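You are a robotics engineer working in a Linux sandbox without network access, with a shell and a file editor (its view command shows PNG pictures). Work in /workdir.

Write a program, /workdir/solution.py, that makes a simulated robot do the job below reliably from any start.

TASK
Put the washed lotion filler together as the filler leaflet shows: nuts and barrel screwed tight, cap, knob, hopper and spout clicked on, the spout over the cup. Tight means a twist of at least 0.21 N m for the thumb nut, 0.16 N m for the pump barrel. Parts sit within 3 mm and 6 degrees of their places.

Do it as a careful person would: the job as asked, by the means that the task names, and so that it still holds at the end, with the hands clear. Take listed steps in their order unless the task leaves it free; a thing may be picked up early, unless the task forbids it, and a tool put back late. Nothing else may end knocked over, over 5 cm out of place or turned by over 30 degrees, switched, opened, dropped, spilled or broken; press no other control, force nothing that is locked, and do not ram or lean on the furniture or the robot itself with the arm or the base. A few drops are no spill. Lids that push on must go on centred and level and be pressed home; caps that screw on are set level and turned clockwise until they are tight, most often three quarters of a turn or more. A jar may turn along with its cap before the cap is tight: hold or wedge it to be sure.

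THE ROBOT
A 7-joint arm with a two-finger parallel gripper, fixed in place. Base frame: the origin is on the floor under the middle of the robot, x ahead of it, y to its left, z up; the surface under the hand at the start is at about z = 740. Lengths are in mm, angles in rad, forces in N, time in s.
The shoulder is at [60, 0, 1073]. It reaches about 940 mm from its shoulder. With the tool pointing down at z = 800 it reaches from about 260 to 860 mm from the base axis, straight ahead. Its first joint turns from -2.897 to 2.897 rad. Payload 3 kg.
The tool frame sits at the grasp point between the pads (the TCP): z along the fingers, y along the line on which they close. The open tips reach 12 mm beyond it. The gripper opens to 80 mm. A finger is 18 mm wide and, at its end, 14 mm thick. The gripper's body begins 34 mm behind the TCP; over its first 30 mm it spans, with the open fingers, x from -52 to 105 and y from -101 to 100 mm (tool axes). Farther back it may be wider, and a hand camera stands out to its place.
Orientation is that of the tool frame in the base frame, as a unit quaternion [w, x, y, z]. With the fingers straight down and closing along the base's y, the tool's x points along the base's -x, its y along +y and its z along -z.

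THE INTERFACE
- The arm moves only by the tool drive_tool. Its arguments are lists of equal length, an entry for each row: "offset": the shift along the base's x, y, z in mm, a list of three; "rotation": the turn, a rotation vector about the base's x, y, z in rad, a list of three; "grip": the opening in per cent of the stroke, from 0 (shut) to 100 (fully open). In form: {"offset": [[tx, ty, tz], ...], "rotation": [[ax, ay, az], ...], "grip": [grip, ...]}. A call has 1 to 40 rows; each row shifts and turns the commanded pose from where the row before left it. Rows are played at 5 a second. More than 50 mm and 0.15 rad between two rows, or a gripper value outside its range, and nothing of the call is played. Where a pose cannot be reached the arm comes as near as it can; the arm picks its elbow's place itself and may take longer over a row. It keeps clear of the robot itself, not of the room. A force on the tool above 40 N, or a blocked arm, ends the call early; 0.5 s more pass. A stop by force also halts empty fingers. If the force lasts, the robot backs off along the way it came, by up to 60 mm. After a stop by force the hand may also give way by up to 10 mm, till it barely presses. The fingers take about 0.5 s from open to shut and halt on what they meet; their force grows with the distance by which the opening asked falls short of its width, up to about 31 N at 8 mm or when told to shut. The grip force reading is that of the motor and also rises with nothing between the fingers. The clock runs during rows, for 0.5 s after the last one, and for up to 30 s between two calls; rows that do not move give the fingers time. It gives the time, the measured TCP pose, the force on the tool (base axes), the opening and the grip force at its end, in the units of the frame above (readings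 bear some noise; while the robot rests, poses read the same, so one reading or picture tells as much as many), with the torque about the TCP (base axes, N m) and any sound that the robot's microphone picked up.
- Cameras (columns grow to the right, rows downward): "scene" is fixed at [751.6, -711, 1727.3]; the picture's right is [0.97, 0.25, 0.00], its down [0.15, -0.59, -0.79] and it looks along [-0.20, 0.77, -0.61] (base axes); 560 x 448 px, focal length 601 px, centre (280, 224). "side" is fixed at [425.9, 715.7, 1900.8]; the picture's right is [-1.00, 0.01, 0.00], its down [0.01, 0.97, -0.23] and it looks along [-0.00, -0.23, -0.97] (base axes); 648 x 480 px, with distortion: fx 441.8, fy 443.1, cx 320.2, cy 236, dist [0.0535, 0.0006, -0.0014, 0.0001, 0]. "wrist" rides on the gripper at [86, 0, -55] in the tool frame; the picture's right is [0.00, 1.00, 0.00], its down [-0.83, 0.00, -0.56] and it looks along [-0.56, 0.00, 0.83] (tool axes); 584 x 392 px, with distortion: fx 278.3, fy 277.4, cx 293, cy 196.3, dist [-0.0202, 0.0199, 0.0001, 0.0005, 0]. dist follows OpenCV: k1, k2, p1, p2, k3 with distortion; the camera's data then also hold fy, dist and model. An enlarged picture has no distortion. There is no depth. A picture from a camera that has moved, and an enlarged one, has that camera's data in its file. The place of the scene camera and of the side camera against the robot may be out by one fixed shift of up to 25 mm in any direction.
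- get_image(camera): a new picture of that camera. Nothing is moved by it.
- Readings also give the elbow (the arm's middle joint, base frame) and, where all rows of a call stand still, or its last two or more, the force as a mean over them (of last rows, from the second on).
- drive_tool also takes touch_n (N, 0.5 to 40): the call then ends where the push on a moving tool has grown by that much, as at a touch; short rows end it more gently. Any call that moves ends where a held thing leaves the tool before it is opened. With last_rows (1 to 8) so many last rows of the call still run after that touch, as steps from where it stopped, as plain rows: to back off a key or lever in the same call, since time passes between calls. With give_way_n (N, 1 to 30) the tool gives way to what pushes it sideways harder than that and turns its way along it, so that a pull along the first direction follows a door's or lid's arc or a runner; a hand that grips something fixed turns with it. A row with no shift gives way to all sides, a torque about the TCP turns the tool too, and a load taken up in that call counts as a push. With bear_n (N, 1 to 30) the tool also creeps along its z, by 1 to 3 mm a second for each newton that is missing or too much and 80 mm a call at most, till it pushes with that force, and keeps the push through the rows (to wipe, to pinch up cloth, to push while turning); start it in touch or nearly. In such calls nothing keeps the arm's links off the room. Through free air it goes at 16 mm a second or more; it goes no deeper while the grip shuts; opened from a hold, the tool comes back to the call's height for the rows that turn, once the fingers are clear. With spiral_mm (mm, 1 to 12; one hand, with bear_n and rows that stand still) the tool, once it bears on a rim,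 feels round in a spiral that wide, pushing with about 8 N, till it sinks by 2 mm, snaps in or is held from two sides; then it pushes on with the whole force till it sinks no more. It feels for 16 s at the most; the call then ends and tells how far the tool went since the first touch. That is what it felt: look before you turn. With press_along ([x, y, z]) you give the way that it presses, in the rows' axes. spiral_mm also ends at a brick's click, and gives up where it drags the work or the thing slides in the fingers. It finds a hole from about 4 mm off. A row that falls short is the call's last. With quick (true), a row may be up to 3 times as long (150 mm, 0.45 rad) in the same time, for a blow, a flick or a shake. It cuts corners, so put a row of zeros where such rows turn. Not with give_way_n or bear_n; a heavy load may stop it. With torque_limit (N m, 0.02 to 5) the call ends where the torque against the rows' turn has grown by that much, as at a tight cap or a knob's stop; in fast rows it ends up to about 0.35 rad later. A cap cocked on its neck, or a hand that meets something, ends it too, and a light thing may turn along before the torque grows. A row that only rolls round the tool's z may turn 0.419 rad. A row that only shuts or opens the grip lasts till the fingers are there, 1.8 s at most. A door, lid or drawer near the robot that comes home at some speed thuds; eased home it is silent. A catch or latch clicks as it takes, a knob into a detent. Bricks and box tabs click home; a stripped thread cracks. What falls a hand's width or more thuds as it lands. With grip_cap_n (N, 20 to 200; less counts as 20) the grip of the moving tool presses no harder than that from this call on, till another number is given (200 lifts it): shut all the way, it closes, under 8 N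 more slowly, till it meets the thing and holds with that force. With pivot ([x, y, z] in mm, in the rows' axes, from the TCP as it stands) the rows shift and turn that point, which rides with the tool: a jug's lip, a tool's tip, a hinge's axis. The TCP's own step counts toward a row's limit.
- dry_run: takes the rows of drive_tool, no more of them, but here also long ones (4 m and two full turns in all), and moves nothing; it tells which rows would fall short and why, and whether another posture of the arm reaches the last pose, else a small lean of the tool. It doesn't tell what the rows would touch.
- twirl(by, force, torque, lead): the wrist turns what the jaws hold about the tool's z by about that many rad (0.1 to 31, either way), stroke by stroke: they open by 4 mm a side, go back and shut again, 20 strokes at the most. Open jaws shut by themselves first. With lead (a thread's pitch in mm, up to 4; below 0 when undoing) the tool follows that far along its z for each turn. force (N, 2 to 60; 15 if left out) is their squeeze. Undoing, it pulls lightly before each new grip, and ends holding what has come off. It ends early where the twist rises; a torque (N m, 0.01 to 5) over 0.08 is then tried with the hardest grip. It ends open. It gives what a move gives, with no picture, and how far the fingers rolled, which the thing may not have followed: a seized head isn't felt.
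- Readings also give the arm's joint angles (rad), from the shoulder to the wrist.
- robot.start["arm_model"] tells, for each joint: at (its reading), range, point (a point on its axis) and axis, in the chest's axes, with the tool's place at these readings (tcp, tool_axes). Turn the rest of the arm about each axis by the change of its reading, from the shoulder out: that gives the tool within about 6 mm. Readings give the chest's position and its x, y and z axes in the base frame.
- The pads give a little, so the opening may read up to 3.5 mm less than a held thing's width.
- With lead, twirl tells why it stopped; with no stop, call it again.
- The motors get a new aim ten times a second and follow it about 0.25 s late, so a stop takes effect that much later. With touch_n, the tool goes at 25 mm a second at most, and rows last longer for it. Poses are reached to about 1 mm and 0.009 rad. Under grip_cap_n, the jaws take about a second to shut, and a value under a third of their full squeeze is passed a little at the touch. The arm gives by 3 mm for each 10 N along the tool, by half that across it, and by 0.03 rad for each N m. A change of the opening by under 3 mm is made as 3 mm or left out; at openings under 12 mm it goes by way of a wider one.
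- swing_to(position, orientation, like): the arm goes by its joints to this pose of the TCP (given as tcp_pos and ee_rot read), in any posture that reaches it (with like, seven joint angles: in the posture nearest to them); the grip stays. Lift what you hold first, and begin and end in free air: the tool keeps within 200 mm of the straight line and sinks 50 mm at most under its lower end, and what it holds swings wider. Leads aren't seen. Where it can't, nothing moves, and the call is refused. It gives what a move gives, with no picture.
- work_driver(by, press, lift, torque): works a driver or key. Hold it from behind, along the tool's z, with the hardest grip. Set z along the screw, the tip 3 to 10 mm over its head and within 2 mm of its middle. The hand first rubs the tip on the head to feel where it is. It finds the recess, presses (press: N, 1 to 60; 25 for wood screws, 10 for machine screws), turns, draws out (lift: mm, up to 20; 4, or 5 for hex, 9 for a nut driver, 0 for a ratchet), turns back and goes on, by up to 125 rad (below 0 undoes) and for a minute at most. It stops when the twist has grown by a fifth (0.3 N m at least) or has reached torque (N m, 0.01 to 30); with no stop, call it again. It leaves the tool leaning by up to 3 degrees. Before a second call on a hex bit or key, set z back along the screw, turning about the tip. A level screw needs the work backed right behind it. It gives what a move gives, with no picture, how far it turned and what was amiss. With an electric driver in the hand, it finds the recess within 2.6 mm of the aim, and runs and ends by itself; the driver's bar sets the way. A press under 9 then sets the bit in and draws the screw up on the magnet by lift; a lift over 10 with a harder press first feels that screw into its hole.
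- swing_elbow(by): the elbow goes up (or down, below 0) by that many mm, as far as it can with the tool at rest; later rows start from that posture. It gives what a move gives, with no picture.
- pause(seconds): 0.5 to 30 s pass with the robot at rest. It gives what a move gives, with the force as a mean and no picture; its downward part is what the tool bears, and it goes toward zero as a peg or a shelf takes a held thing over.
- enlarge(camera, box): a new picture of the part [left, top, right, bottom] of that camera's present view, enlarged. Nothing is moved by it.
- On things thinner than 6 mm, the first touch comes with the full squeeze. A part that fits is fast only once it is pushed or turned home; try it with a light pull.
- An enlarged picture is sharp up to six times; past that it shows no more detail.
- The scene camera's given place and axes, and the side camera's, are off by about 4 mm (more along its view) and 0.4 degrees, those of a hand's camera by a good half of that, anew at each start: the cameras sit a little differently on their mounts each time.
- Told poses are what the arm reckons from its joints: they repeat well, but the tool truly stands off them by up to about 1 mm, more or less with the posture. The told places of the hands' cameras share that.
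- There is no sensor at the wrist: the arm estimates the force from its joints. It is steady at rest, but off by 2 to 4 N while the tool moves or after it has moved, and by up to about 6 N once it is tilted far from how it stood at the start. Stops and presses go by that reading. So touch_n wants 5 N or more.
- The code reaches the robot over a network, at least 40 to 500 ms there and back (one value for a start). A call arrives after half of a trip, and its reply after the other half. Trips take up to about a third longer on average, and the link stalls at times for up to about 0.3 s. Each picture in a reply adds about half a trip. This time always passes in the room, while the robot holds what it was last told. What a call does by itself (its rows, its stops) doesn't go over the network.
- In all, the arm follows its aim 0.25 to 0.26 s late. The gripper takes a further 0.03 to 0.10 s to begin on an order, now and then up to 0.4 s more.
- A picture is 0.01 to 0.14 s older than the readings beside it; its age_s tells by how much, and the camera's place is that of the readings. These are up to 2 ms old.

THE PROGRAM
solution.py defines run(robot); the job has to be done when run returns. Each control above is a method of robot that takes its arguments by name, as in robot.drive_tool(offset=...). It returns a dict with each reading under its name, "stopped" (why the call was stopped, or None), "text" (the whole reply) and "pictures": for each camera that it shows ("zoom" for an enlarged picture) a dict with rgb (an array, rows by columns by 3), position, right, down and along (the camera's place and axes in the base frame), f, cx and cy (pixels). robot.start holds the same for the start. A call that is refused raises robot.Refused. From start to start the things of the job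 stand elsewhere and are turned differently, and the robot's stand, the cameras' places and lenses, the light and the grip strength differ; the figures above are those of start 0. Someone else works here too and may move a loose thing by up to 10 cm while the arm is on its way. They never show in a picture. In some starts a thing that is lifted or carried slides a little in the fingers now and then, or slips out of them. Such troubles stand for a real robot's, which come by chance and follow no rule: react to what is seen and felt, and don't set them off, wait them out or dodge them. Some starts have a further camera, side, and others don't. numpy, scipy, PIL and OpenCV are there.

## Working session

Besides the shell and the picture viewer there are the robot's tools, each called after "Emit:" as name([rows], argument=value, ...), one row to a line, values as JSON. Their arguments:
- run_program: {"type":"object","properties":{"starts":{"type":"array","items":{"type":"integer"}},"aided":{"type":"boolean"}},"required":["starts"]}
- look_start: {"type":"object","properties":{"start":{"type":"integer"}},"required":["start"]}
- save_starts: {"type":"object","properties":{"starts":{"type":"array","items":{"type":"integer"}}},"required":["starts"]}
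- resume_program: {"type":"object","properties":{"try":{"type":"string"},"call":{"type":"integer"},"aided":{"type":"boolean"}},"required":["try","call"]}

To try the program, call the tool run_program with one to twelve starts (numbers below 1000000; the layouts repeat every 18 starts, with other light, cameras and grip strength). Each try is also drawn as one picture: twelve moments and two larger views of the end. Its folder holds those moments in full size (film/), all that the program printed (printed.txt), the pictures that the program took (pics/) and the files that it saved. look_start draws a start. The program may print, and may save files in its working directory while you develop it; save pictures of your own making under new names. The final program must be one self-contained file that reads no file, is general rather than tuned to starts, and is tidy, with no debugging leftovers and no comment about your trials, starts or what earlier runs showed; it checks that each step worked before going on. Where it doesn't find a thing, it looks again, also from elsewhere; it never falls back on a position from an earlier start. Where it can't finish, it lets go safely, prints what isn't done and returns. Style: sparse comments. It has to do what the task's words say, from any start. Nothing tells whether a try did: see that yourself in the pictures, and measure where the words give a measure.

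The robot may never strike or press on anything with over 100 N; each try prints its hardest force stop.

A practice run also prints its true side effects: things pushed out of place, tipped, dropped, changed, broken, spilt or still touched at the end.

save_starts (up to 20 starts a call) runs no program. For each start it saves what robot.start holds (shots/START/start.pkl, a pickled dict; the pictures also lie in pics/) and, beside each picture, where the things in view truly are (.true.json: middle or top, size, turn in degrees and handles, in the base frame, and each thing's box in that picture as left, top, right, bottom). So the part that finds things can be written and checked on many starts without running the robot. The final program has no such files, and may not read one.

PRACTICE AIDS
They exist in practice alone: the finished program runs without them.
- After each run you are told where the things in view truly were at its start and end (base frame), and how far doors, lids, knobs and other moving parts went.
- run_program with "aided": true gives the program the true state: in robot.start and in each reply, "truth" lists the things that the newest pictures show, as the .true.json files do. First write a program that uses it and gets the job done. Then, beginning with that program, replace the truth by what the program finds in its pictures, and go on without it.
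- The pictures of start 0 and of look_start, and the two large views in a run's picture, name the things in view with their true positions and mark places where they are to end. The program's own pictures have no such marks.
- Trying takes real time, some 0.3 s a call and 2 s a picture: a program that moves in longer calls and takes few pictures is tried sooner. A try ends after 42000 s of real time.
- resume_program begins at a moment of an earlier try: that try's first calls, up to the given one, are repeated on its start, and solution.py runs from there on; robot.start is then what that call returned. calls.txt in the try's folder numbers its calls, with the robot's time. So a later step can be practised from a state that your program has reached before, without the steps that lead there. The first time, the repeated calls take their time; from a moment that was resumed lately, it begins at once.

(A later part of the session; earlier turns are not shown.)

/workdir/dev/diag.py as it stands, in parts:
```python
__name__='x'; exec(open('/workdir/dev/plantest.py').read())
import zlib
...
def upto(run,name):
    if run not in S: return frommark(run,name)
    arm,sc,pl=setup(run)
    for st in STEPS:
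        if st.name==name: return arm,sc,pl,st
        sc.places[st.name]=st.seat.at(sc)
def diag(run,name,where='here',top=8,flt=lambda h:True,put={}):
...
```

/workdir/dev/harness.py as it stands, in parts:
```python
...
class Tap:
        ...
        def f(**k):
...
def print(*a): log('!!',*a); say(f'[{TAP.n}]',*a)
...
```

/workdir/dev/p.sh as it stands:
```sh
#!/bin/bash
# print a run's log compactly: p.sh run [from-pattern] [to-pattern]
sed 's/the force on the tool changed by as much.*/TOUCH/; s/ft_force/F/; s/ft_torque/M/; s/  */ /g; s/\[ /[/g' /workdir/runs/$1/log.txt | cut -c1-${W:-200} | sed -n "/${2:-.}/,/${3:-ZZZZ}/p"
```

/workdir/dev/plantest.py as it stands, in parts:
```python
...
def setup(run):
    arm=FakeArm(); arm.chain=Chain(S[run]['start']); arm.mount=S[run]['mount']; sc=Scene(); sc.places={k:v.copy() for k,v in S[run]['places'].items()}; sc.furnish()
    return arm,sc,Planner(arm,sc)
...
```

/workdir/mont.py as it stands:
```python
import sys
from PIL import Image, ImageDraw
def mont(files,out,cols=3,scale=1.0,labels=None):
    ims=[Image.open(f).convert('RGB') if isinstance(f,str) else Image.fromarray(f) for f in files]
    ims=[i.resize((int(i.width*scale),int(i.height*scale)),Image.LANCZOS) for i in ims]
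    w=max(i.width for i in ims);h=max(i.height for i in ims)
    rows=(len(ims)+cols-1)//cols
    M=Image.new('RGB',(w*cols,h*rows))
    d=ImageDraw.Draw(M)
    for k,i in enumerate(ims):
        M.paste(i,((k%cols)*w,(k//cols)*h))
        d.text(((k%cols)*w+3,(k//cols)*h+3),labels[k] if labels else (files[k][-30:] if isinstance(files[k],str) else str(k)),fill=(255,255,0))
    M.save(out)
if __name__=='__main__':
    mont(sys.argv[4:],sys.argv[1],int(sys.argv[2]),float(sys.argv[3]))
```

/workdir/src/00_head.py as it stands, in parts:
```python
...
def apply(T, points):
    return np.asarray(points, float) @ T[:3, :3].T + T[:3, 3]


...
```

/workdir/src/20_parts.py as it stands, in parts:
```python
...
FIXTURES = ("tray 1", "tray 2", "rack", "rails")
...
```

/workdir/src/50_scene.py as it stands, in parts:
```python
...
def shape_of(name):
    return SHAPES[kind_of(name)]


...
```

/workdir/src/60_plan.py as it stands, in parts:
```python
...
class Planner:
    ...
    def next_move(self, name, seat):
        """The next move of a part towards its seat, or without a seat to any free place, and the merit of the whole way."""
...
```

View /workdir/start0/pics/000_scene.png

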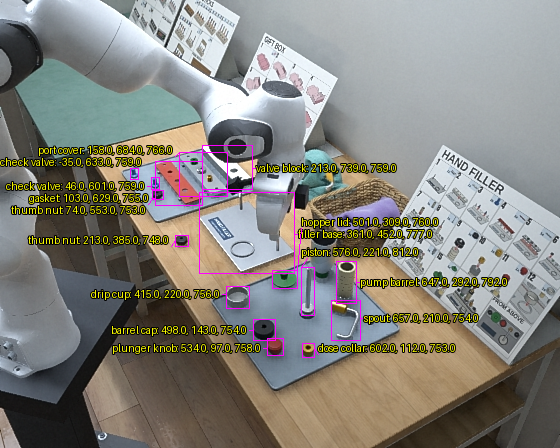

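```bash
cd /workdir && cat dev/harness.py dev/job.py dev/dv.py dev/mkscenes.py; ls shots shots/0
```

```text
import pickle,base64,zlib,sys,time,json,io,traceback
np.set_printoptions(precision=2,suppress=True,linewidth=200)
STATE=pickle.loads(zlib.decompress(base64.b64decode(STATE))) if STATE else None
NAMES={'filler base':'base','valve block':'block','check valve':'valve','port cover':'cover','thumb nut':'nut','pump barrel':'barrel','barrel cap':'cap','dose collar':'collar','plunger knob':'knob','drip cup':'cup','hopper lid':'lid'}
class Tap:
    def __init__(self,robot):
        self.r=robot; self.n=STATE['call'] if STATE else 0; self.Refused=robot.Refused; self.start=dict(robot.start); self.clock=0; self.truth=robot.start.get('truth')
        if STATE:
            for k,v in STATE['start'].items(): self.start[k]=v
    def __getattr__(self,name):
        def f(**k):
            self.n+=1
            out=getattr(self.r,name)(**k)
            self.clock=out.get('clock',self.clock)
            if out.get('truth'): self.truth=out['truth']
            st=out.get('stopped') or ''
            if st and 'as much as was asked' not in st or 'heard' in out or name=='drive_tool' and set(out)-set(SKIP)-PLAIN or 'bear_n' in k:
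                log('   >',name,{a:b for a,b in k.items() if a not in('offset','rotation','grip')},'|',' '.join(l for l in out['text'].split('\n') if l.split(':')[0] not in SKIP)[:420])
            return out
        return f
SKIP=('clock','tcp_pos','ee_rot','joint angles','elbow','chest position','chest axes','grasp_force','truth',"joints allow a turn about the tool's z of",'stops so far','ft_torque')
PLAIN={'stopped','text','ft_force','mean force','ft_torque','opening','pictures'}
LAG=False; VERBOSE=False; ONCE=False; TAP=None; MARKS={}; FITS=[]; LOG=open('log.txt','w'); say=print
def log(*a): say(f'[{TAP.n} {TAP.clock:.0f}s]',*a,file=LOG,flush=True)
def print(*a): log('!!',*a); say(f'[{TAP.n}]',*a)
def show(T):
    return f'{T[:3,3]} z{T[:3,2]*100} yaw{np.degrees(bearing(T[:3,0])):.1f}'
def record(tag,name,T,views):
    FITS.append((tag,name,T.copy(),[(v.call,v.tool,v.mount.copy(),v.opening) for v in views]))
def mark(w,step):
    s=TAP.start; lens=s['pictures']['wrist']
    keep={k:s[k] for k in('arm_model','chest position','chest axes','tcp_pos')}
    keep['pictures']={'wrist':{**lens,'rgb':np.zeros(lens['rgb'].shape,np.uint8)}}
    plain=lambda o:{k:v for k,v in vars(o).items() if k not in('arm','scene','chain','robot','reading','planner','lens','hold')}
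    MARKS[step]=zlib.compress(pickle.dumps(dict(call=TAP.n,step=step,start=keep,worker=plain(w),scene=plain(w.scene),arm=plain(w.arm),joints=w.arm.joints,tool=w.arm.tool)))
    log('== mark',step,f'cpu {time.process_time():.0f}'); dump()
def dump():
    pickle.dump(MARKS,open('marks.pkl','wb')); pickle.dump(FITS,open('fits.pkl','wb'))
def restore(w,robot):
    for k in('worker','scene','arm'): vars(w if k=='worker' else getattr(w,k)).update(STATE[k])
    w.arm.reading=robot.start
    if 'tcp_pos' not in robot.start: w.arm.rows([],rest=1)
def tell(*names):
    for t in TAP.truth or []:
        n=NAMES.get(t['name'],t['name'])
        if n in names: log('   truth',n,t['centre'],t['foot_top_z'],'yaw',t['yaw'],'tilt',t['tilt'],{k:v for k,v in t.items() if k not in('name','centre','size','yaw','tilt','foot_top_z','box')} or '')
def keep_view(view,picture):
    view.call=TAP.n
    pickle.dump(dict(f=picture['f'],cx=picture['cx'],cy=picture['cy'],png=cv2.imencode('.jpg',view.rgb,[cv2.IMWRITE_JPEG_QUALITY,97,cv2.IMWRITE_JPEG_SAMPLING_FACTOR,cv2.IMWRITE_JPEG_SAMPLING_FACTOR_444])[1],tool=view.tool,mount=view.mount.copy(),opening=view.opening),open(f'v{TAP.n:04d}.pkl','wb'))
_init,_ready,_carry=Job.__init__,Job.get_ready,Job.carry_out
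def ready(self):
    if STATE: restore(self,TAP.r)
    else: _ready(self)
def carry(self,step):
    names=[s.name for s in STEPS]
    if STATE and names.index(step.name)<names.index(STATE['step']): return
    mark(self,step.name)
    if step.name==STOP: raise Failed('dev stop')
    _carry(self,step)
Job.get_ready,Job.carry_out=ready,carry
_run=run
def run(robot):
    global TAP
    TAP=Tap(robot)
    try: _run(TAP)
    except Exception: log(traceback.format_exc()); raise
    finally: dump(); say('end',TAP.n,'calls',round(TAP.clock),'s, cpu',round(time.process_time()))
import sys,glob,pickle,json,os
sys.path.insert(0,'/workdir')
from mont import mont
for f in sorted(glob.glob('/workdir/src/*.py')): exec(compile(open(f).read(),f,'exec'))
np.set_printoptions(precision=2,suppress=True,linewidth=200)
def campose(p): return pose(p['position'],Rotation.from_matrix(np.array([p['right'],p['down'],p['along']]).T).as_matrix())
def load(run):
    d=pickle.load(open(f'/workdir/runs/{run}/data.pkl','rb')); s=d['start']
    told=inv(pose(s['tcp_pos'],Rotation.from_matrix(np.array(s['arm_model']['tool_axes']).T).as_matrix()))@campose(s['pictures']['wrist'])
    mount=told.copy(); V=[]
    for l in d['log']:
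        v=View(l['pic'],campose(l['pic'])@inv(told),mount,l['opening']); v.tag=l['tag']; v.q=l['q']; V.append(v)
    return d,V,mount
def tpose(t):
    T=pose(t['centre'],rot(EZ*np.radians(t['yaw']))); T[2,3]=t['foot_top_z'][0]; return T
def draw(view,items,k=1.0,others=(),crop=True,fingers=True):
    im=cv2.resize(view.rgb,None,fx=k,fy=k,interpolation=cv2.INTER_CUBIC); P=[]
    for shape,T in items:
        t=Trace(view,shape,T,others,fingers)
        for p in (t.pixels+0.5)*k-0.5: cv2.circle(im,(int(p[0]*16),int(p[1]*16)),14,(255,0,255),-1,cv2.LINE_AA,4); P.append(p)
    if crop and P:
        P=np.array(P); lo=np.maximum(P.min(0)-25,0).astype(int); hi=(P.max(0)+25).astype(int); im=im[lo[1]:hi[1],lo[0]:hi[0]]
    return np.ascontiguousarray(im)
def getview(run,call,tool=None,mount=None,opening=None):
    p=pickle.load(open(f'/workdir/runs/{run}/v{call:04d}.pkl','rb')); p['rgb']=cv2.imdecode(p['png'],1)
    v=View(p,p['tool'],p['mount'] if mount is None else mount,p['opening']); v.call=call; return v
def log(*a): pass
def record(*a): pass
def show(T): return f'{T[:3,3]} z{T[:3,2]*100} yaw{np.degrees(bearing(T[:3,0])):.1f}'
def fits(run): return pickle.load(open(f'/workdir/runs/{run}/fits.pkl','rb'))
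def sheet(run,calls,out='/tmp/f.png',cols=3,k=1.0):
    F=fits(run); ims=[];lab=[]
    for c in calls:
        its=[f for f in F if any(v[0]==c for v in f[3])]
        if not its: print('no fit at',c); continue
        v=getview(run,*[v for v in its[-1][3] if v[0]==c][0]); last={f[1]:f[2] for f in its}
        ims.append(draw(v,[(shape_of(n),T) for n,T in last.items()],k,crop=False)); lab.append(f'{c} '+' '.join(last))
    mont(ims,out,cols,1.0,lab)
def load2(run):
    d=pickle.load(open(f'/workdir/runs/{run}/data.pkl','rb')); mount=d['told'].copy()
    return d,{k:[getview(run,c,mount=mount) for c in v] for k,v in d['tags'].items()},mount
RUNS=sorted(os.path.basename(os.path.dirname(f)) for f in glob.glob('/workdir/runs/02[2-4]_*/data.pkl'))
NAMES={'filler base':'base','valve block':'block','check valve':'valve','port cover':'cover','thumb nut':'nut','pump barrel':'barrel','barrel cap':'cap','dose collar':'collar','plunger knob':'knob','drip cup':'cup','hopper lid':'lid'}
VERBOSE=False
def drawq(view,shape,T,k=1.0,others=()):
    im=cv2.resize(view.rgb,None,fx=k,fy=k,interpolation=cv2.INTER_CUBIC); t=Trace(view,shape,T,others)
    width=max(0.45*t.scale,1.1); t.search(2*width); q=(np.exp(-0.5*(t.found/width)**2)*np.minimum(t.trust/0.55,1)).max(1)
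    P=(t.pixels+0.5)*k-0.5
    for p,a in zip(P,q): cv2.circle(im,(int(p[0]*16),int(p[1]*16)),22,(255,0,0) if a<.35 else (255,255,0) if a<.7 else (0,255,0),-1,cv2.LINE_AA,4)
    lo=np.maximum(P.min(0)-25,0).astype(int); hi=(P.max(0)+25).astype(int)
    return np.ascontiguousarray(im[lo[1]:hi[1],lo[0]:hi[0]])
exec(open('/workdir/dev/dv.py').read())
MM=pickle.load(open('/workdir/dev/mounts2.pkl','rb'))
ALL=['base','tray 1','tray 2','cover','gasket','block','lid','knob','hopper','barrel','piston','cap','valve 1','valve 2','nut 1','nut 2','spout','collar','cup']
out={}
for run in RUNS:
    d,V,m=load2(run); m[:]=MM[run]; sc=Scene(None); print(run,sc.find(ALL,V['survey']))
    out[run]=dict(places=sc.places,start={k:d['start'][k] for k in('arm_model','chest position','chest axes')},mount=m)
pickle.dump(out,open('/workdir/dev/scenes.pkl','wb'))
shots:
0
1
10
11
12
13
14
15
16
17
2
3
4
5
6
7
8
9

shots/0:
pics
start.pkl
```

```bash
cd /workdir && python3 dev/brief.py 029; time python3 dev/plantest.py
```

```text
##### 029_start18 layout 0
 99 valve 2: sight valve 2 [-34.9 632.48 744.97] z[0. 0. 100.] yaw69.0 moved [-0. 0. -0.] score 0.46 seen 1.00
 99 valve 2: !! valve 2: the valve 2 is not where it was
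 129 valve 2: survey: stray ['valve 2'] missing [] valve 2 [43.76 583.93 744.99] z[0. 0. 100.] yaw-121.9
 188 gasket: sink gap 6.79 off [-0.48 0.51] [0.6 -0.9 0.2]
 189 gasket: sink gap 6.79 off [-0.49 0.5 ] [0.5 -0.2 0.6]
 190 gasket: sink gap -2.30 off [0.43 -1.03] [-1.28 -1.02 6.05]
 607 spout: plan spout merit 0.04 via cover [428.77 438.66 792.96]  yaw104.2 [-5.32, 0.53, 21.72], 1.1, 12
    nut 1:38rad nut 2:45rad barrel:12rad cap:17 knob:13 spout:15 hopper:16 lid:13(no) | end 771 calls 1824 s, cpu 65
##### 029_start19 layout 1
 178 cover: sink gap 5.01 off [0.01 -0.13] [1.5 -1.9 -0.5]
 392 barrel: plan barrel merit 0.00 seat None
 392 barrel: plan hopper merit 0.50 via None [36.7 653.89 745.14]  yaw0.0 [0., 0., 102.], 0.0, 12
 416 barrel: plan barrel merit 0.13 via None [211.94 784.2 763.91]  yaw90.0 [0., 0., 62.], 1.85, 12
 428 barrel: !! barrel: the fingers met something beside the barrel
 478 barrel: survey: stray [] missing []
 482 barrel: plan barrel merit 0.08 via None [211.94 784.2 763.91]  yaw90.0 [0., 0., 62.], 1.85, 12
 506 barrel: SHORT (array([0.6 , 1.7 , 106.71]), array([0., -0., -0.])) [1.24 1.2 0.46 0.47 -0.15 1.56 -1.71] elbow: [130.1, 314.9, 1120.1]
     out of reach, approached as far as the arm can: row 6 (row 6: the arm is stretched; short by 31.0 mm and 0.0 rad)
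     joints allow a turn about the tool's z of: [3.84, -1.92]
     chest position: [-0.0, 0.0, 1072.8]
     chest axes: [[1.0, 0.0, 0.0], [0.0, 1.0, 0.0], [0.0, 0.0, 1.0]]
 509 barrel: SHORT (array([-0.14, 4.41, 0.6 ]), array([-0. , -0.01, -0.02])) [1.52 1.02 0.1 0.48 -0.35 1.63 1.53] 0, 312.0, 1169.1]
     out of reach, approached as far as the arm can: row 12 (row 12: the arm is stretched; short by 5.0 mm and 0.017 rad)
     joints allow a turn about the tool's z of: [0.524, -5.236]
     chest position: [-0.1, 0.1, 1072.8]
     chest axes: [[1.0, 0.0001, 0.0], [-0.0001, 1.0, 0.0], [0.0, 0.0, 1.0]]
 512 barrel: sight barrel [118.35 785.81 763.5 ] z[100. 0.74 0. ] yaw90.4 moved [-93.75 1.72 0.68] score 0.15 seen 1.00
 512 barrel: !! barrel: the barrel is not where it was
 514 barrel: SHORT (array([-0.2 , 1.8 , 15.98]), array([0., 0., -0.])) [1.55 1. 0.01 0.56 -0.28 1.58 1.56] lbow: [65.1, 309.9, 1175.0]
     out of reach, approached as far as the arm can: row 9 (row 9: the arm is stretched; short by 16.0 mm and 0.0 rad)
     joints allow a turn about the tool's z of: [0.524, -5.236]
     chest position: [-0.0, 0.0, 1072.8]
     chest axes: [[1.0, 0.0, 0.0], [0.0, 1.0, 0.0], [0.0, 0.0, 1.0]]
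 542 barrel: survey: stray ['barrel'] missing [] barrel [119.19 789.7 763.7 ] z[-93.19 -36.26 -0. ] yaw111.3
 545 barrel: plan barrel merit 0.00 seat None
 545 barrel: !! barrel: there is no hold on the barrel
 573 barrel: survey: stray [] missing []
 576 barrel: plan barrel merit 0.00 seat None
 576 barrel: !! barrel: there is no hold on the barrel
 603 barrel: survey: stray [] missing []
 606 barrel: plan barrel merit 0.00 seat None
 606 barrel: !! barrel: there is no hold on the barrel
 634 barrel: survey: stray [] missing []
 637 barrel: plan barrel merit 0.00 seat None
 637 barrel: !! barrel: there is no hold on the barrel
 637 barrel: !! Stopped: gave up on the barrel. Not done: barrel, piston, cap, collar, knob, cup, spout, hopper, lid.
    nut 1:42rad nut 2:40rad | end 637 calls 1623 s, cpu 171
##### 029_start20 layout 2
 37 block: SHORT (array([7.51, 9.56, 0.9 ]), array([-0. , -0. , 0.01])) [1.32 1.01 0.03 0.48 -0.02 1.66 -1.02] 302.1, 1172.0]
     out of reach, approached as far as the arm can: row 15 (row 15: the arm is stretched; short by 12.0 mm and 0.017 rad)
     joints allow a turn about the tool's z of: [3.142, -2.618]
     chest position: [-0.0, -0.1, 1073.1]
     chest axes: [[1.0, -0.0001, 0.0], [0.0001, 1.0, 0.0], [0.0, 0.0, 1.0]]
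 184 cover: sink gap 3.39 off [0.1 -0.01] [0.3 -0.7 0. ]
 185 cover: sink gap 3.29 off [0. -0.01] [1. 0.2 -2.3]
 280 nut 2: !! nut 2: the fingers met something beside the nut 2
 309 nut 2: survey: stray [] missing []
 393 barrel: plan barrel merit 0.00 seat None
 393 barrel: plan piston merit 0.50 via None [76.5 604.61 745.08]  yaw0.0 [0., 0., 128.], 0.0, 12
 418 barrel: plan barrel merit 0.00 seat None
 418 barrel: plan hopper merit 0.50 via None [526.17 220.45 745.08]  yaw0.0 [0., 0., 102.], 0.0, 12
 659 spout: plan spout merit 0.14 via cover [403.04 380.14 793.1 ]  yaw103.4 [-4.36, 0.44, 23.09], 0.82, 12
 683 spout: sink gap 10.29 off [0.1 0.38] [2.8 0.5 -1.4]
 693 spout: sight spout [402.9 381.83 796.43] z[2.3 -4.19 99.89] yaw101.5 moved [-0.13 2.7 0.11] score 0.52 seen 1.00
 693 spout: !! spout: the spout is not where it was
 722 spout: survey: stray [] missing []
 773 spout: confirm spout [-1.48 -0.28 0.64] [0.37 -0.22 -0.22] score 0.64 seen 1.00
    nut 1:38rad nut 2:38rad barrel:12rad cap:16 knob:13 spout:14 hopper:12 lid:14(no) | end 853 calls 2129 s, cpu 110
##### 029_start21 layout 3
 35 block: plan block merit 0.15 seat [0., 0., 22.], 0.0, 4.5
 36 block: SHORT (array([9.35, 12.03, 1.1 ]), array([0. , 0. , 0.02])) [1.38 0.97 -0.06 0.54 0.05 1.63 -0.99] , 301.0, 1182.1]
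     out of reach, approached as far as the arm can: row 14 (row 14: the arm is stretched; short by 15.0 mm and 0.017 rad)
     joints allow a turn about the tool's z of: [3.142, -2.618]
     chest position: [0.0, -0.2, 1073.1]
     chest axes: [[1.0, -0.0001, 0.0], [0.0001, 1.0, 0.0], [0.0, 0.0, 1.0]]
 63 block: sink gap 43.04 off [-0.46 0.5 ] [-1. 2.1 -3.2]
 64 block: sink gap 41.54 off [-0.08 0.66] [-0.5 1.1 0.6]
 166 gasket: confirm gasket [-0.84 -0.16 1.49] [-0.01 0.08 0.02] score 0.58 seen 0.55
 380 barrel: plan barrel merit 0.14 via None [96.09 678.43 763.89]  yaw180.0 [0., 0., 62.], 1.57, 12
 389 barrel: gripped barrel 37.1 27.1 off [0.76 1.25 2.73] [0.57 1.51 5.72]
 585 knob: sink gap 9.42 off [0.31 0.16] [0.5 0. 3.7]
 630 spout: plan spout merit 0.00 seat None
 630 spout: !! spout: there is no hold on the spout
 660 spout: survey: stray [] missing []
 663 spout: plan spout merit 0.00 seat None
 663 spout: !! spout: there is no hold on the spout
 690 spout: survey: stray [] missing []
 693 spout: plan spout merit 0.00 seat None
 693 spout: !! spout: there is no hold on the spout
 722 spout: survey: stray [] missing []
 725 spout: plan spout merit 0.00 seat None
 725 spout: !! spout: there is no hold on the spout
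 753 spout: survey: stray [] missing []
 756 spout: plan spout merit 0.00 seat None
 756 spout: !! spout: there is no hold on the spout
 784 spout: survey: stray [] missing []
 787 spout: plan spout merit 0.00 seat None
 787 spout: !! spout: there is no hold on the spout
 787 spout: !! Stopped: gave up on the spout. Not done: spout, hopper, lid.
    nut 1:38rad nut 2:38rad barrel:12rad cap:13 knob:13 | end 787 calls 2013 s, cpu 244
1 68s block 0.35 l0.6 | gasket 0.24 x45 | barrel 0.00 | hopper 0.50 park | barrel 0.14 park l1.85 | barrel 0.29 l1.3 (20s) | spout 0.02 port l0.72 | spout 0.10 port l0.82 | spout 0.22 l0.25 tube (42s)
9 51s block 0.00 | DRAG | block 0.00 | DRAG | block 0.46 l0.25 | nut 2 1.00 | barrel 0.09 park l1.85 op7 | barrel 0.26 l1.3 | spout 0.02 park l1.57 op4 | spout 0.05 port l1.1 | spout 0.32 l0.25 tube (36s)
0 16s spout 0.04 port l1.1 | spout 0.33 l0.25 tube (9s)
2 48s nut 2 0.37 l0.6 | barrel 0.00 | piston 0.50 park | barrel 0.00 | hopper 0.50 park | barrel 0.22 l1.3 (30s) | cap 0.57 l0.45 | cup 0.45 l0.25 | spout 0.14 port l0.82 | spout 0.30 l0.25 tube
3 40s block 0.15 op4 | gasket 0.48 x25 | barrel 0.10 park l1.85 | barrel 0.31 l1.1 | spout 0.05 park l1.57 | spout 0.10 port l0.82 | spout 0.28 l0.25 tube (30s)
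5 17s barrel 0.17 park l1.85 | barrel 0.34 l1.1 | spout 0.07 park l1.57 op4 | spout 0.15 l0.82
6 39s block 0.47 l0.45 | barrel 0.00 | hopper 0.50 park | barrel 0.14 park l1.57 op7 | barrel 0.27 l1.3 (22s) | cup 0.62 l0.45 | spout 0.10 port l0.95 | spout 0.34 l0.25 tube (9s) | hopper 0.60 l0.25 | lid 1.00
8 33s block 0.43 l0.45 | nut 1 1.00 | nut 2 0.46 l0.45 | barrel 0.25 l1.1 | cup 0.62 l0.45 | spout 0.00 | FAILED there is no hold on the spout (23s) | lid 1.00
12 12s barrel 0.09 park l1.3 | barrel 0.30 l1.3 | spout 0.30 l0.25 tube | hopper 0.08 park l1.57 | hopper 0.15 l0.6
15 72s valve 2 0.41 l0.25 | nut 2 0.56 l0.25 | barrel 0.13 park l1.57 | barrel 0.33 l1.1 | spout 0.01 park l1.57 | spout 0.02 port l1.1 | spout 0.12 l0.25 tube (59s)
13 61s cover 0.51 l0.45 | nut 2 0.34 l0.6 | barrel 0.00 | hopper 0.50 park | barrel 0.12 l1.1 op7 (10s) | cup 0.00 | FAILED there is no hold on the cup (13s) | spout 0.00 | FAILED there is no hold on the spout (29s)
17 62s block 0.34 l0.25 x-18 | nut 1 1.00 | barrel 0.00 | piston 0.50 park | barrel 0.17 park l1.57 | barrel 0.34 l1.1 (22s) | spout 0.02 port l0.95 op4 | spout 0.22 l0.45 tube (32s) | hopper 0.14 park l1.57 | hopper 0.27 l0.6
real	8m40.035s
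user	8m37.787s
sys	0m0.091s
```

```bash
cd /workdir && cat > dev/topview.py <<'EOF'
__name__='x'; exec(open('/workdir/dev/plantest.py').read())
def topview(sc,label='',k=0.62):
    im=np.full((int(1000*k),int(1050*k),3),255,np.uint8)
    px=lambda p:np.int32(np.c_[(p[...,0]+200)*k,(950-p[...,1])*k].round())
    for r in (400,560,700,800): cv2.circle(im,tuple(px(np.array([[60,0,0.]]))[0].tolist()),int(r*k),(225,225,225),1)
    for p in px(sc.fence): cv2.circle(im,tuple(p.tolist()),1,(200,170,120),-1)
    for n,T in sc.places.items():
        P=apply(T,shape_of(n).skin); col={'barrel':(200,120,0),'spout':(220,0,0),'hopper':(0,150,0),'piston':(0,0,220)}.get(n,(110,110,110))
        for p in px(P): cv2.circle(im,tuple(p.tolist()),1,col,-1) if col!=(110,110,110) else im.__setitem__((min(max(p[1],0),im.shape[0]-1),min(max(p[0],0),im.shape[1]-1)),col)
        if n not in FIXTURES: cv2.putText(im,n[:3],tuple((px(T[None,:3,3])[0]+[6,-6]).tolist()),0,0.33,(0,0,0),1,cv2.LINE_AA)
    cv2.putText(im,label,(5,20),0,0.7,(0,0,0),2); return im
EOF
python3 - <<'EOF'
exec(open('/workdir/dev/topview.py').read())
ims=[]
for run in ['022_start19','023_start21','023_start26','024_start31','023_start33','024_start35']:
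    arm,sc,pl=setup(run); ims.append(topview(sc,str(int(run.split('start')[1])%18)))
mont(ims,'/tmp/f.png',3,1.0)
EOF
```

```text
(no output)
```

View /tmp/f.png

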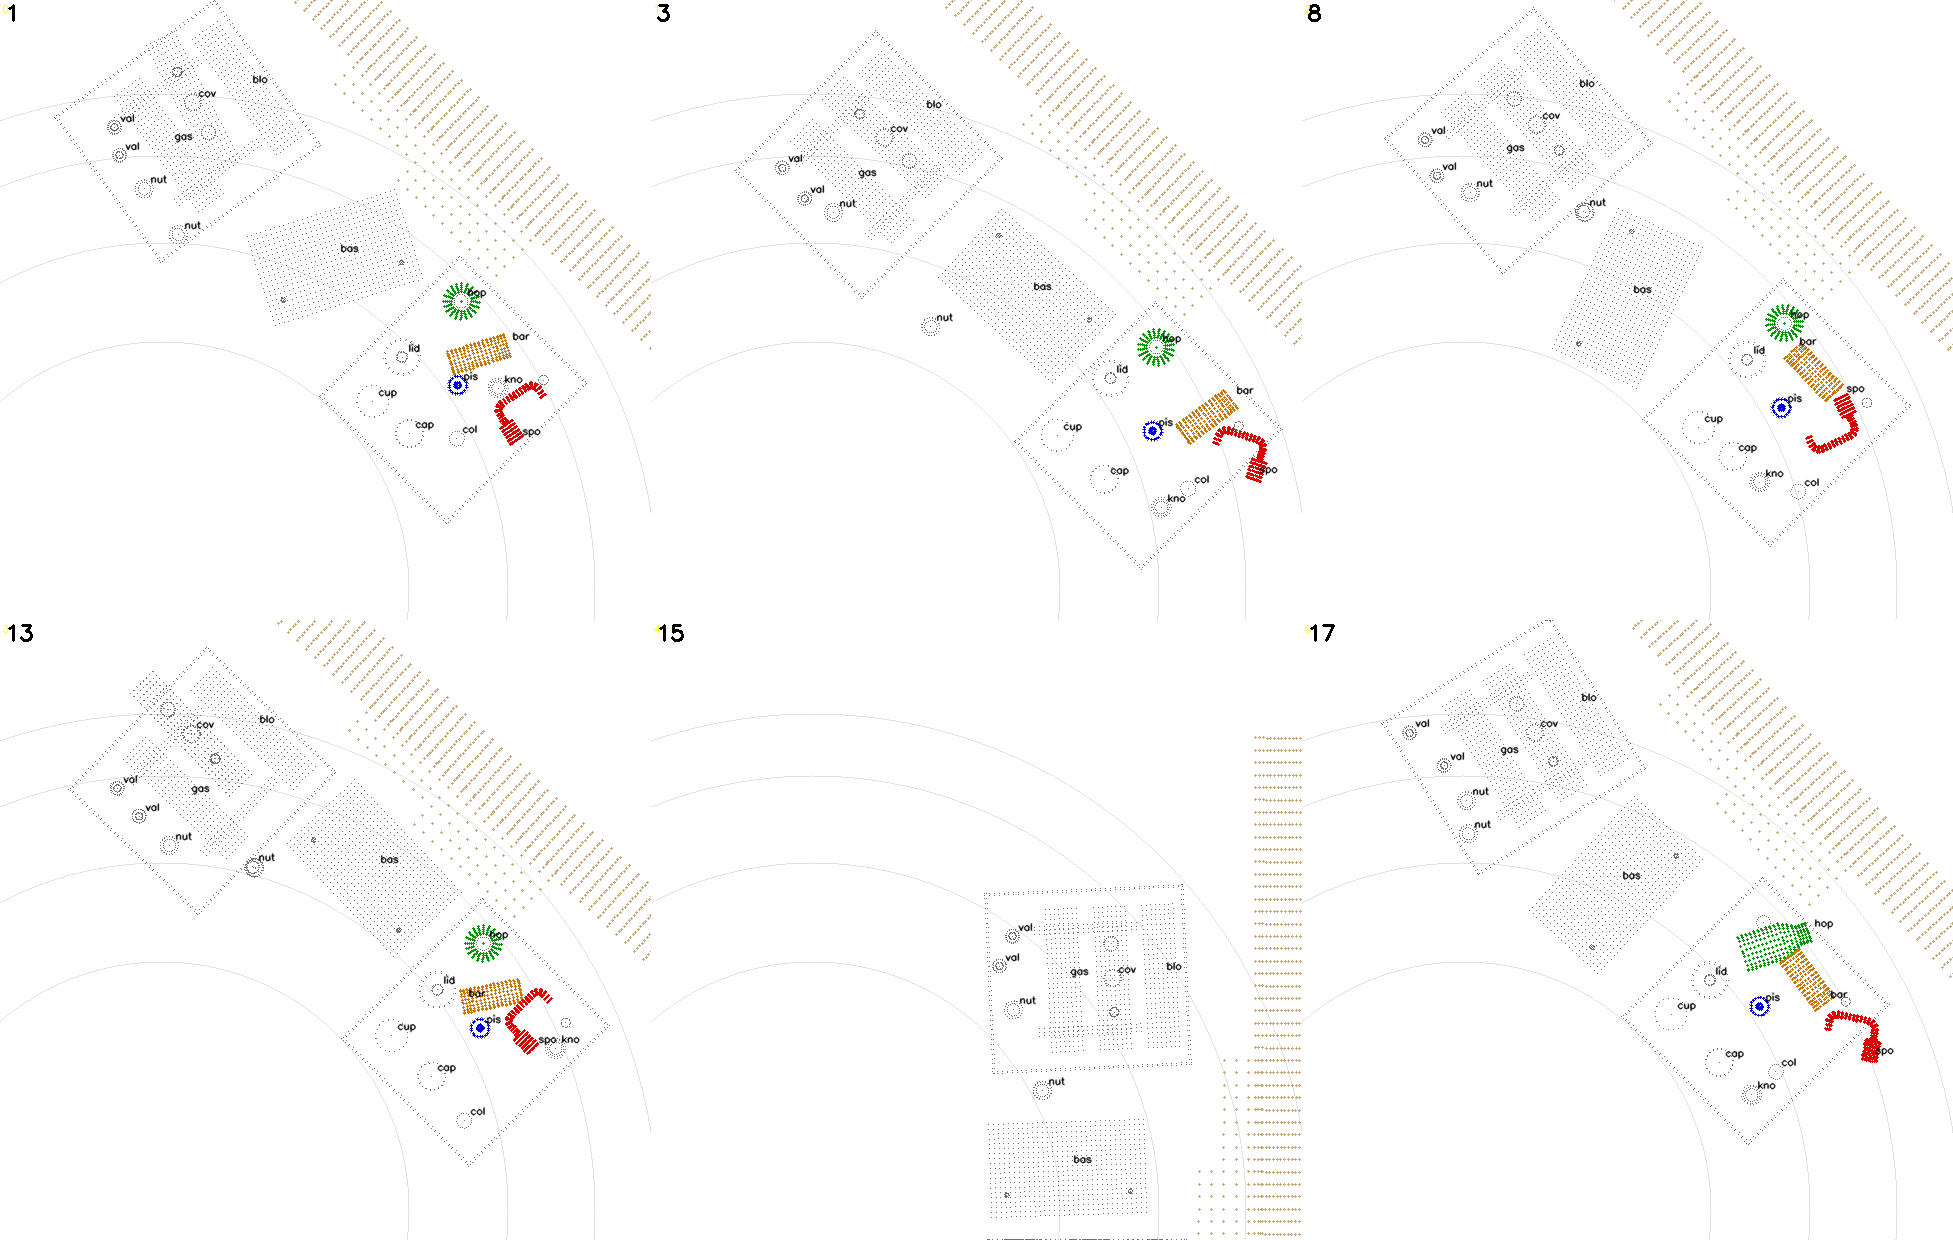

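```bash
cd /workdir && python3 - <<'EOF'
__name__='x'; exec(open('/workdir/dev/diag.py').read())
import cProfile,pstats,scipy
print(scipy.__version__,np.__version__)
arm,sc,pl,st=upto('022_start19','spout')
print({k:len(shape_of(k).skin) for k in sc.places},len(sc.fence))
pr=cProfile.Profile(); pr.enable(); pl.next_move('spout',st.seat); pr.disable()
pstats.Stats(pr).sort_stats('cumtime').print_stats(18)
c=arm.chain; print(c.point,c.axis,c.at,c.range,c.tool,sep='\n')
EOF
W=220 dev/p.sh 029_start19 '^\[41[6-9]' '^\[43[0-9]'
```

```text
1.16.1 2.3.5
{'base': 1690, 'tray 1': 640, 'tray 2': 640, 'cover': 884, 'gasket': 480, 'block': 696, 'lid': 270, 'knob': 166, 'hopper': 406, 'barrel': 386, 'piston': 286, 'cap': 124, 'valve 1': 190, 'valve 2': 190, 'nut 1': 188, 'nut 2': 188, 'spout': 462, 'collar': 82, 'cup': 102, 'rails': 356, 'rack': 206} 1495
         21097959 function calls (21076356 primitive calls) in 36.896 seconds

   Ordered by: cumulative time
   List reduced from 225 to 18 due to restriction <18>

   ncalls  tottime  percall  cumtime  percall filename:lineno(function)
        1    0.000    0.000   36.896   36.896 /workdir/src/60_plan.py:194(next_move)
      180    0.038    0.000   36.408    0.202 /workdir/src/60_plan.py:205(link)
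     1927    0.005    0.000   36.357    0.019 /workdir/src/60_plan.py:198(<lambda>)
     1927    0.044    0.000   36.352    0.019 /workdir/src/60_plan.py:172(grade)
     1927    0.179    0.000   36.130    0.019 /workdir/src/60_plan.py:148(rate)
29108/7507    0.008    0.000   26.147    0.003 {built-in method builtins.max}
      256    0.000    0.000   26.144    0.102 /workdir/src/60_plan.py:226(<genexpr>)
     1927    2.298    0.001   21.134    0.011 /workdir/src/40_arm.py:38(solve)
     1418    1.877    0.001   14.049    0.010 /workdir/src/60_plan.py:122(room)
    22138    3.350    0.000    9.283    0.000 /workdir/src/60_plan.py:15(distance)
    59228    4.837    0.000    9.263    0.000 /workdir/src/40_arm.py:22(forward)
   517614    6.524    0.000    6.524    0.000 {method 'reduce' of 'numpy.ufunc' objects}
    57810    1.054    0.000    4.179    0.000 /workdir/src/00_head.py:35(rotvec)
    95798    0.053    0.000    3.009    0.000 {method 'max' of 'numpy.ndarray' objects}


[[  60.     0.  1072.8]
 [  60.     0.  1072.8]
 [  -1.2 -114.2 1361. ]
 [ -16.   -37.8 1388.2]
 [ -14.   322.7 1232.2]
 [ -14.   322.7 1232.2]
 [  -7.6  410.4 1125.1]]
[[ 0.    0.    1.  ]
 [-0.88  0.47  0.  ]
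 [-0.19 -0.36  0.91]
 [-0.96 -0.1  -0.24]
 [ 0.06  0.82 -0.57]
 [-1.    0.07  0.  ]
 [-0.   -0.   -1.  ]]
[ 1.08 -0.42  0.64  2.55  0.3   0.96  1.5 ]
[[-2.86  2.86]
 [-1.73  1.73]
 [-2.86  2.86]
 [ 0.1   3.04]
 [-2.86  2.86]
 [-0.58  3.12]
 [-3.65  2.08]]
[[  -1.    -0.    -0.    -7.6]
 [  -0.     1.    -0.   410.3]
 [   0.    -0.    -1.  1025.1]
 [   0.     0.     0.     1. ]]
[416 1176s] plan barrel merit 0.13 via None [211.94 784.2 763.91] z[-100. 0. 0.] yaw90.0 (array([0., 0., 62.]), 1.85, 12)
[419 1204s] travel [579.87 380.79 834.37] top 1082 miss [2.63 0.31] dq 0.04
[420 1204s] sight barrel [614.22 395.82 763.7 ] z[-95.39 -30. -0. ] yaw-72.5 moved [-3.83 2.99 2.15] score 0.87 seen 1.00
[422 1207s] sight barrel [614.28 395.83 763.66] z[-95.4 -29.99 -0. ] yaw-72.5 moved [0.06 0.01 -0.04] score 0.82 seen 1.00
[423 1209s] trim [-0.27 1.49 -0.06] [2.82 1.35 -0.89]
[424 1210s] trim [0.16 0.67 -0.1 ] [-4.41 -1.71 1.35]
[425 1211s] trim [-0.31 0.31 0.06] [3.3 1.59 -1.04]
[428 1217s] !! barrel: the fingers met something beside the barrel
[431 1223s] travel [466.19 310.27 1080. ] top 1080 miss [2.44 0.37] dq 0.01
```

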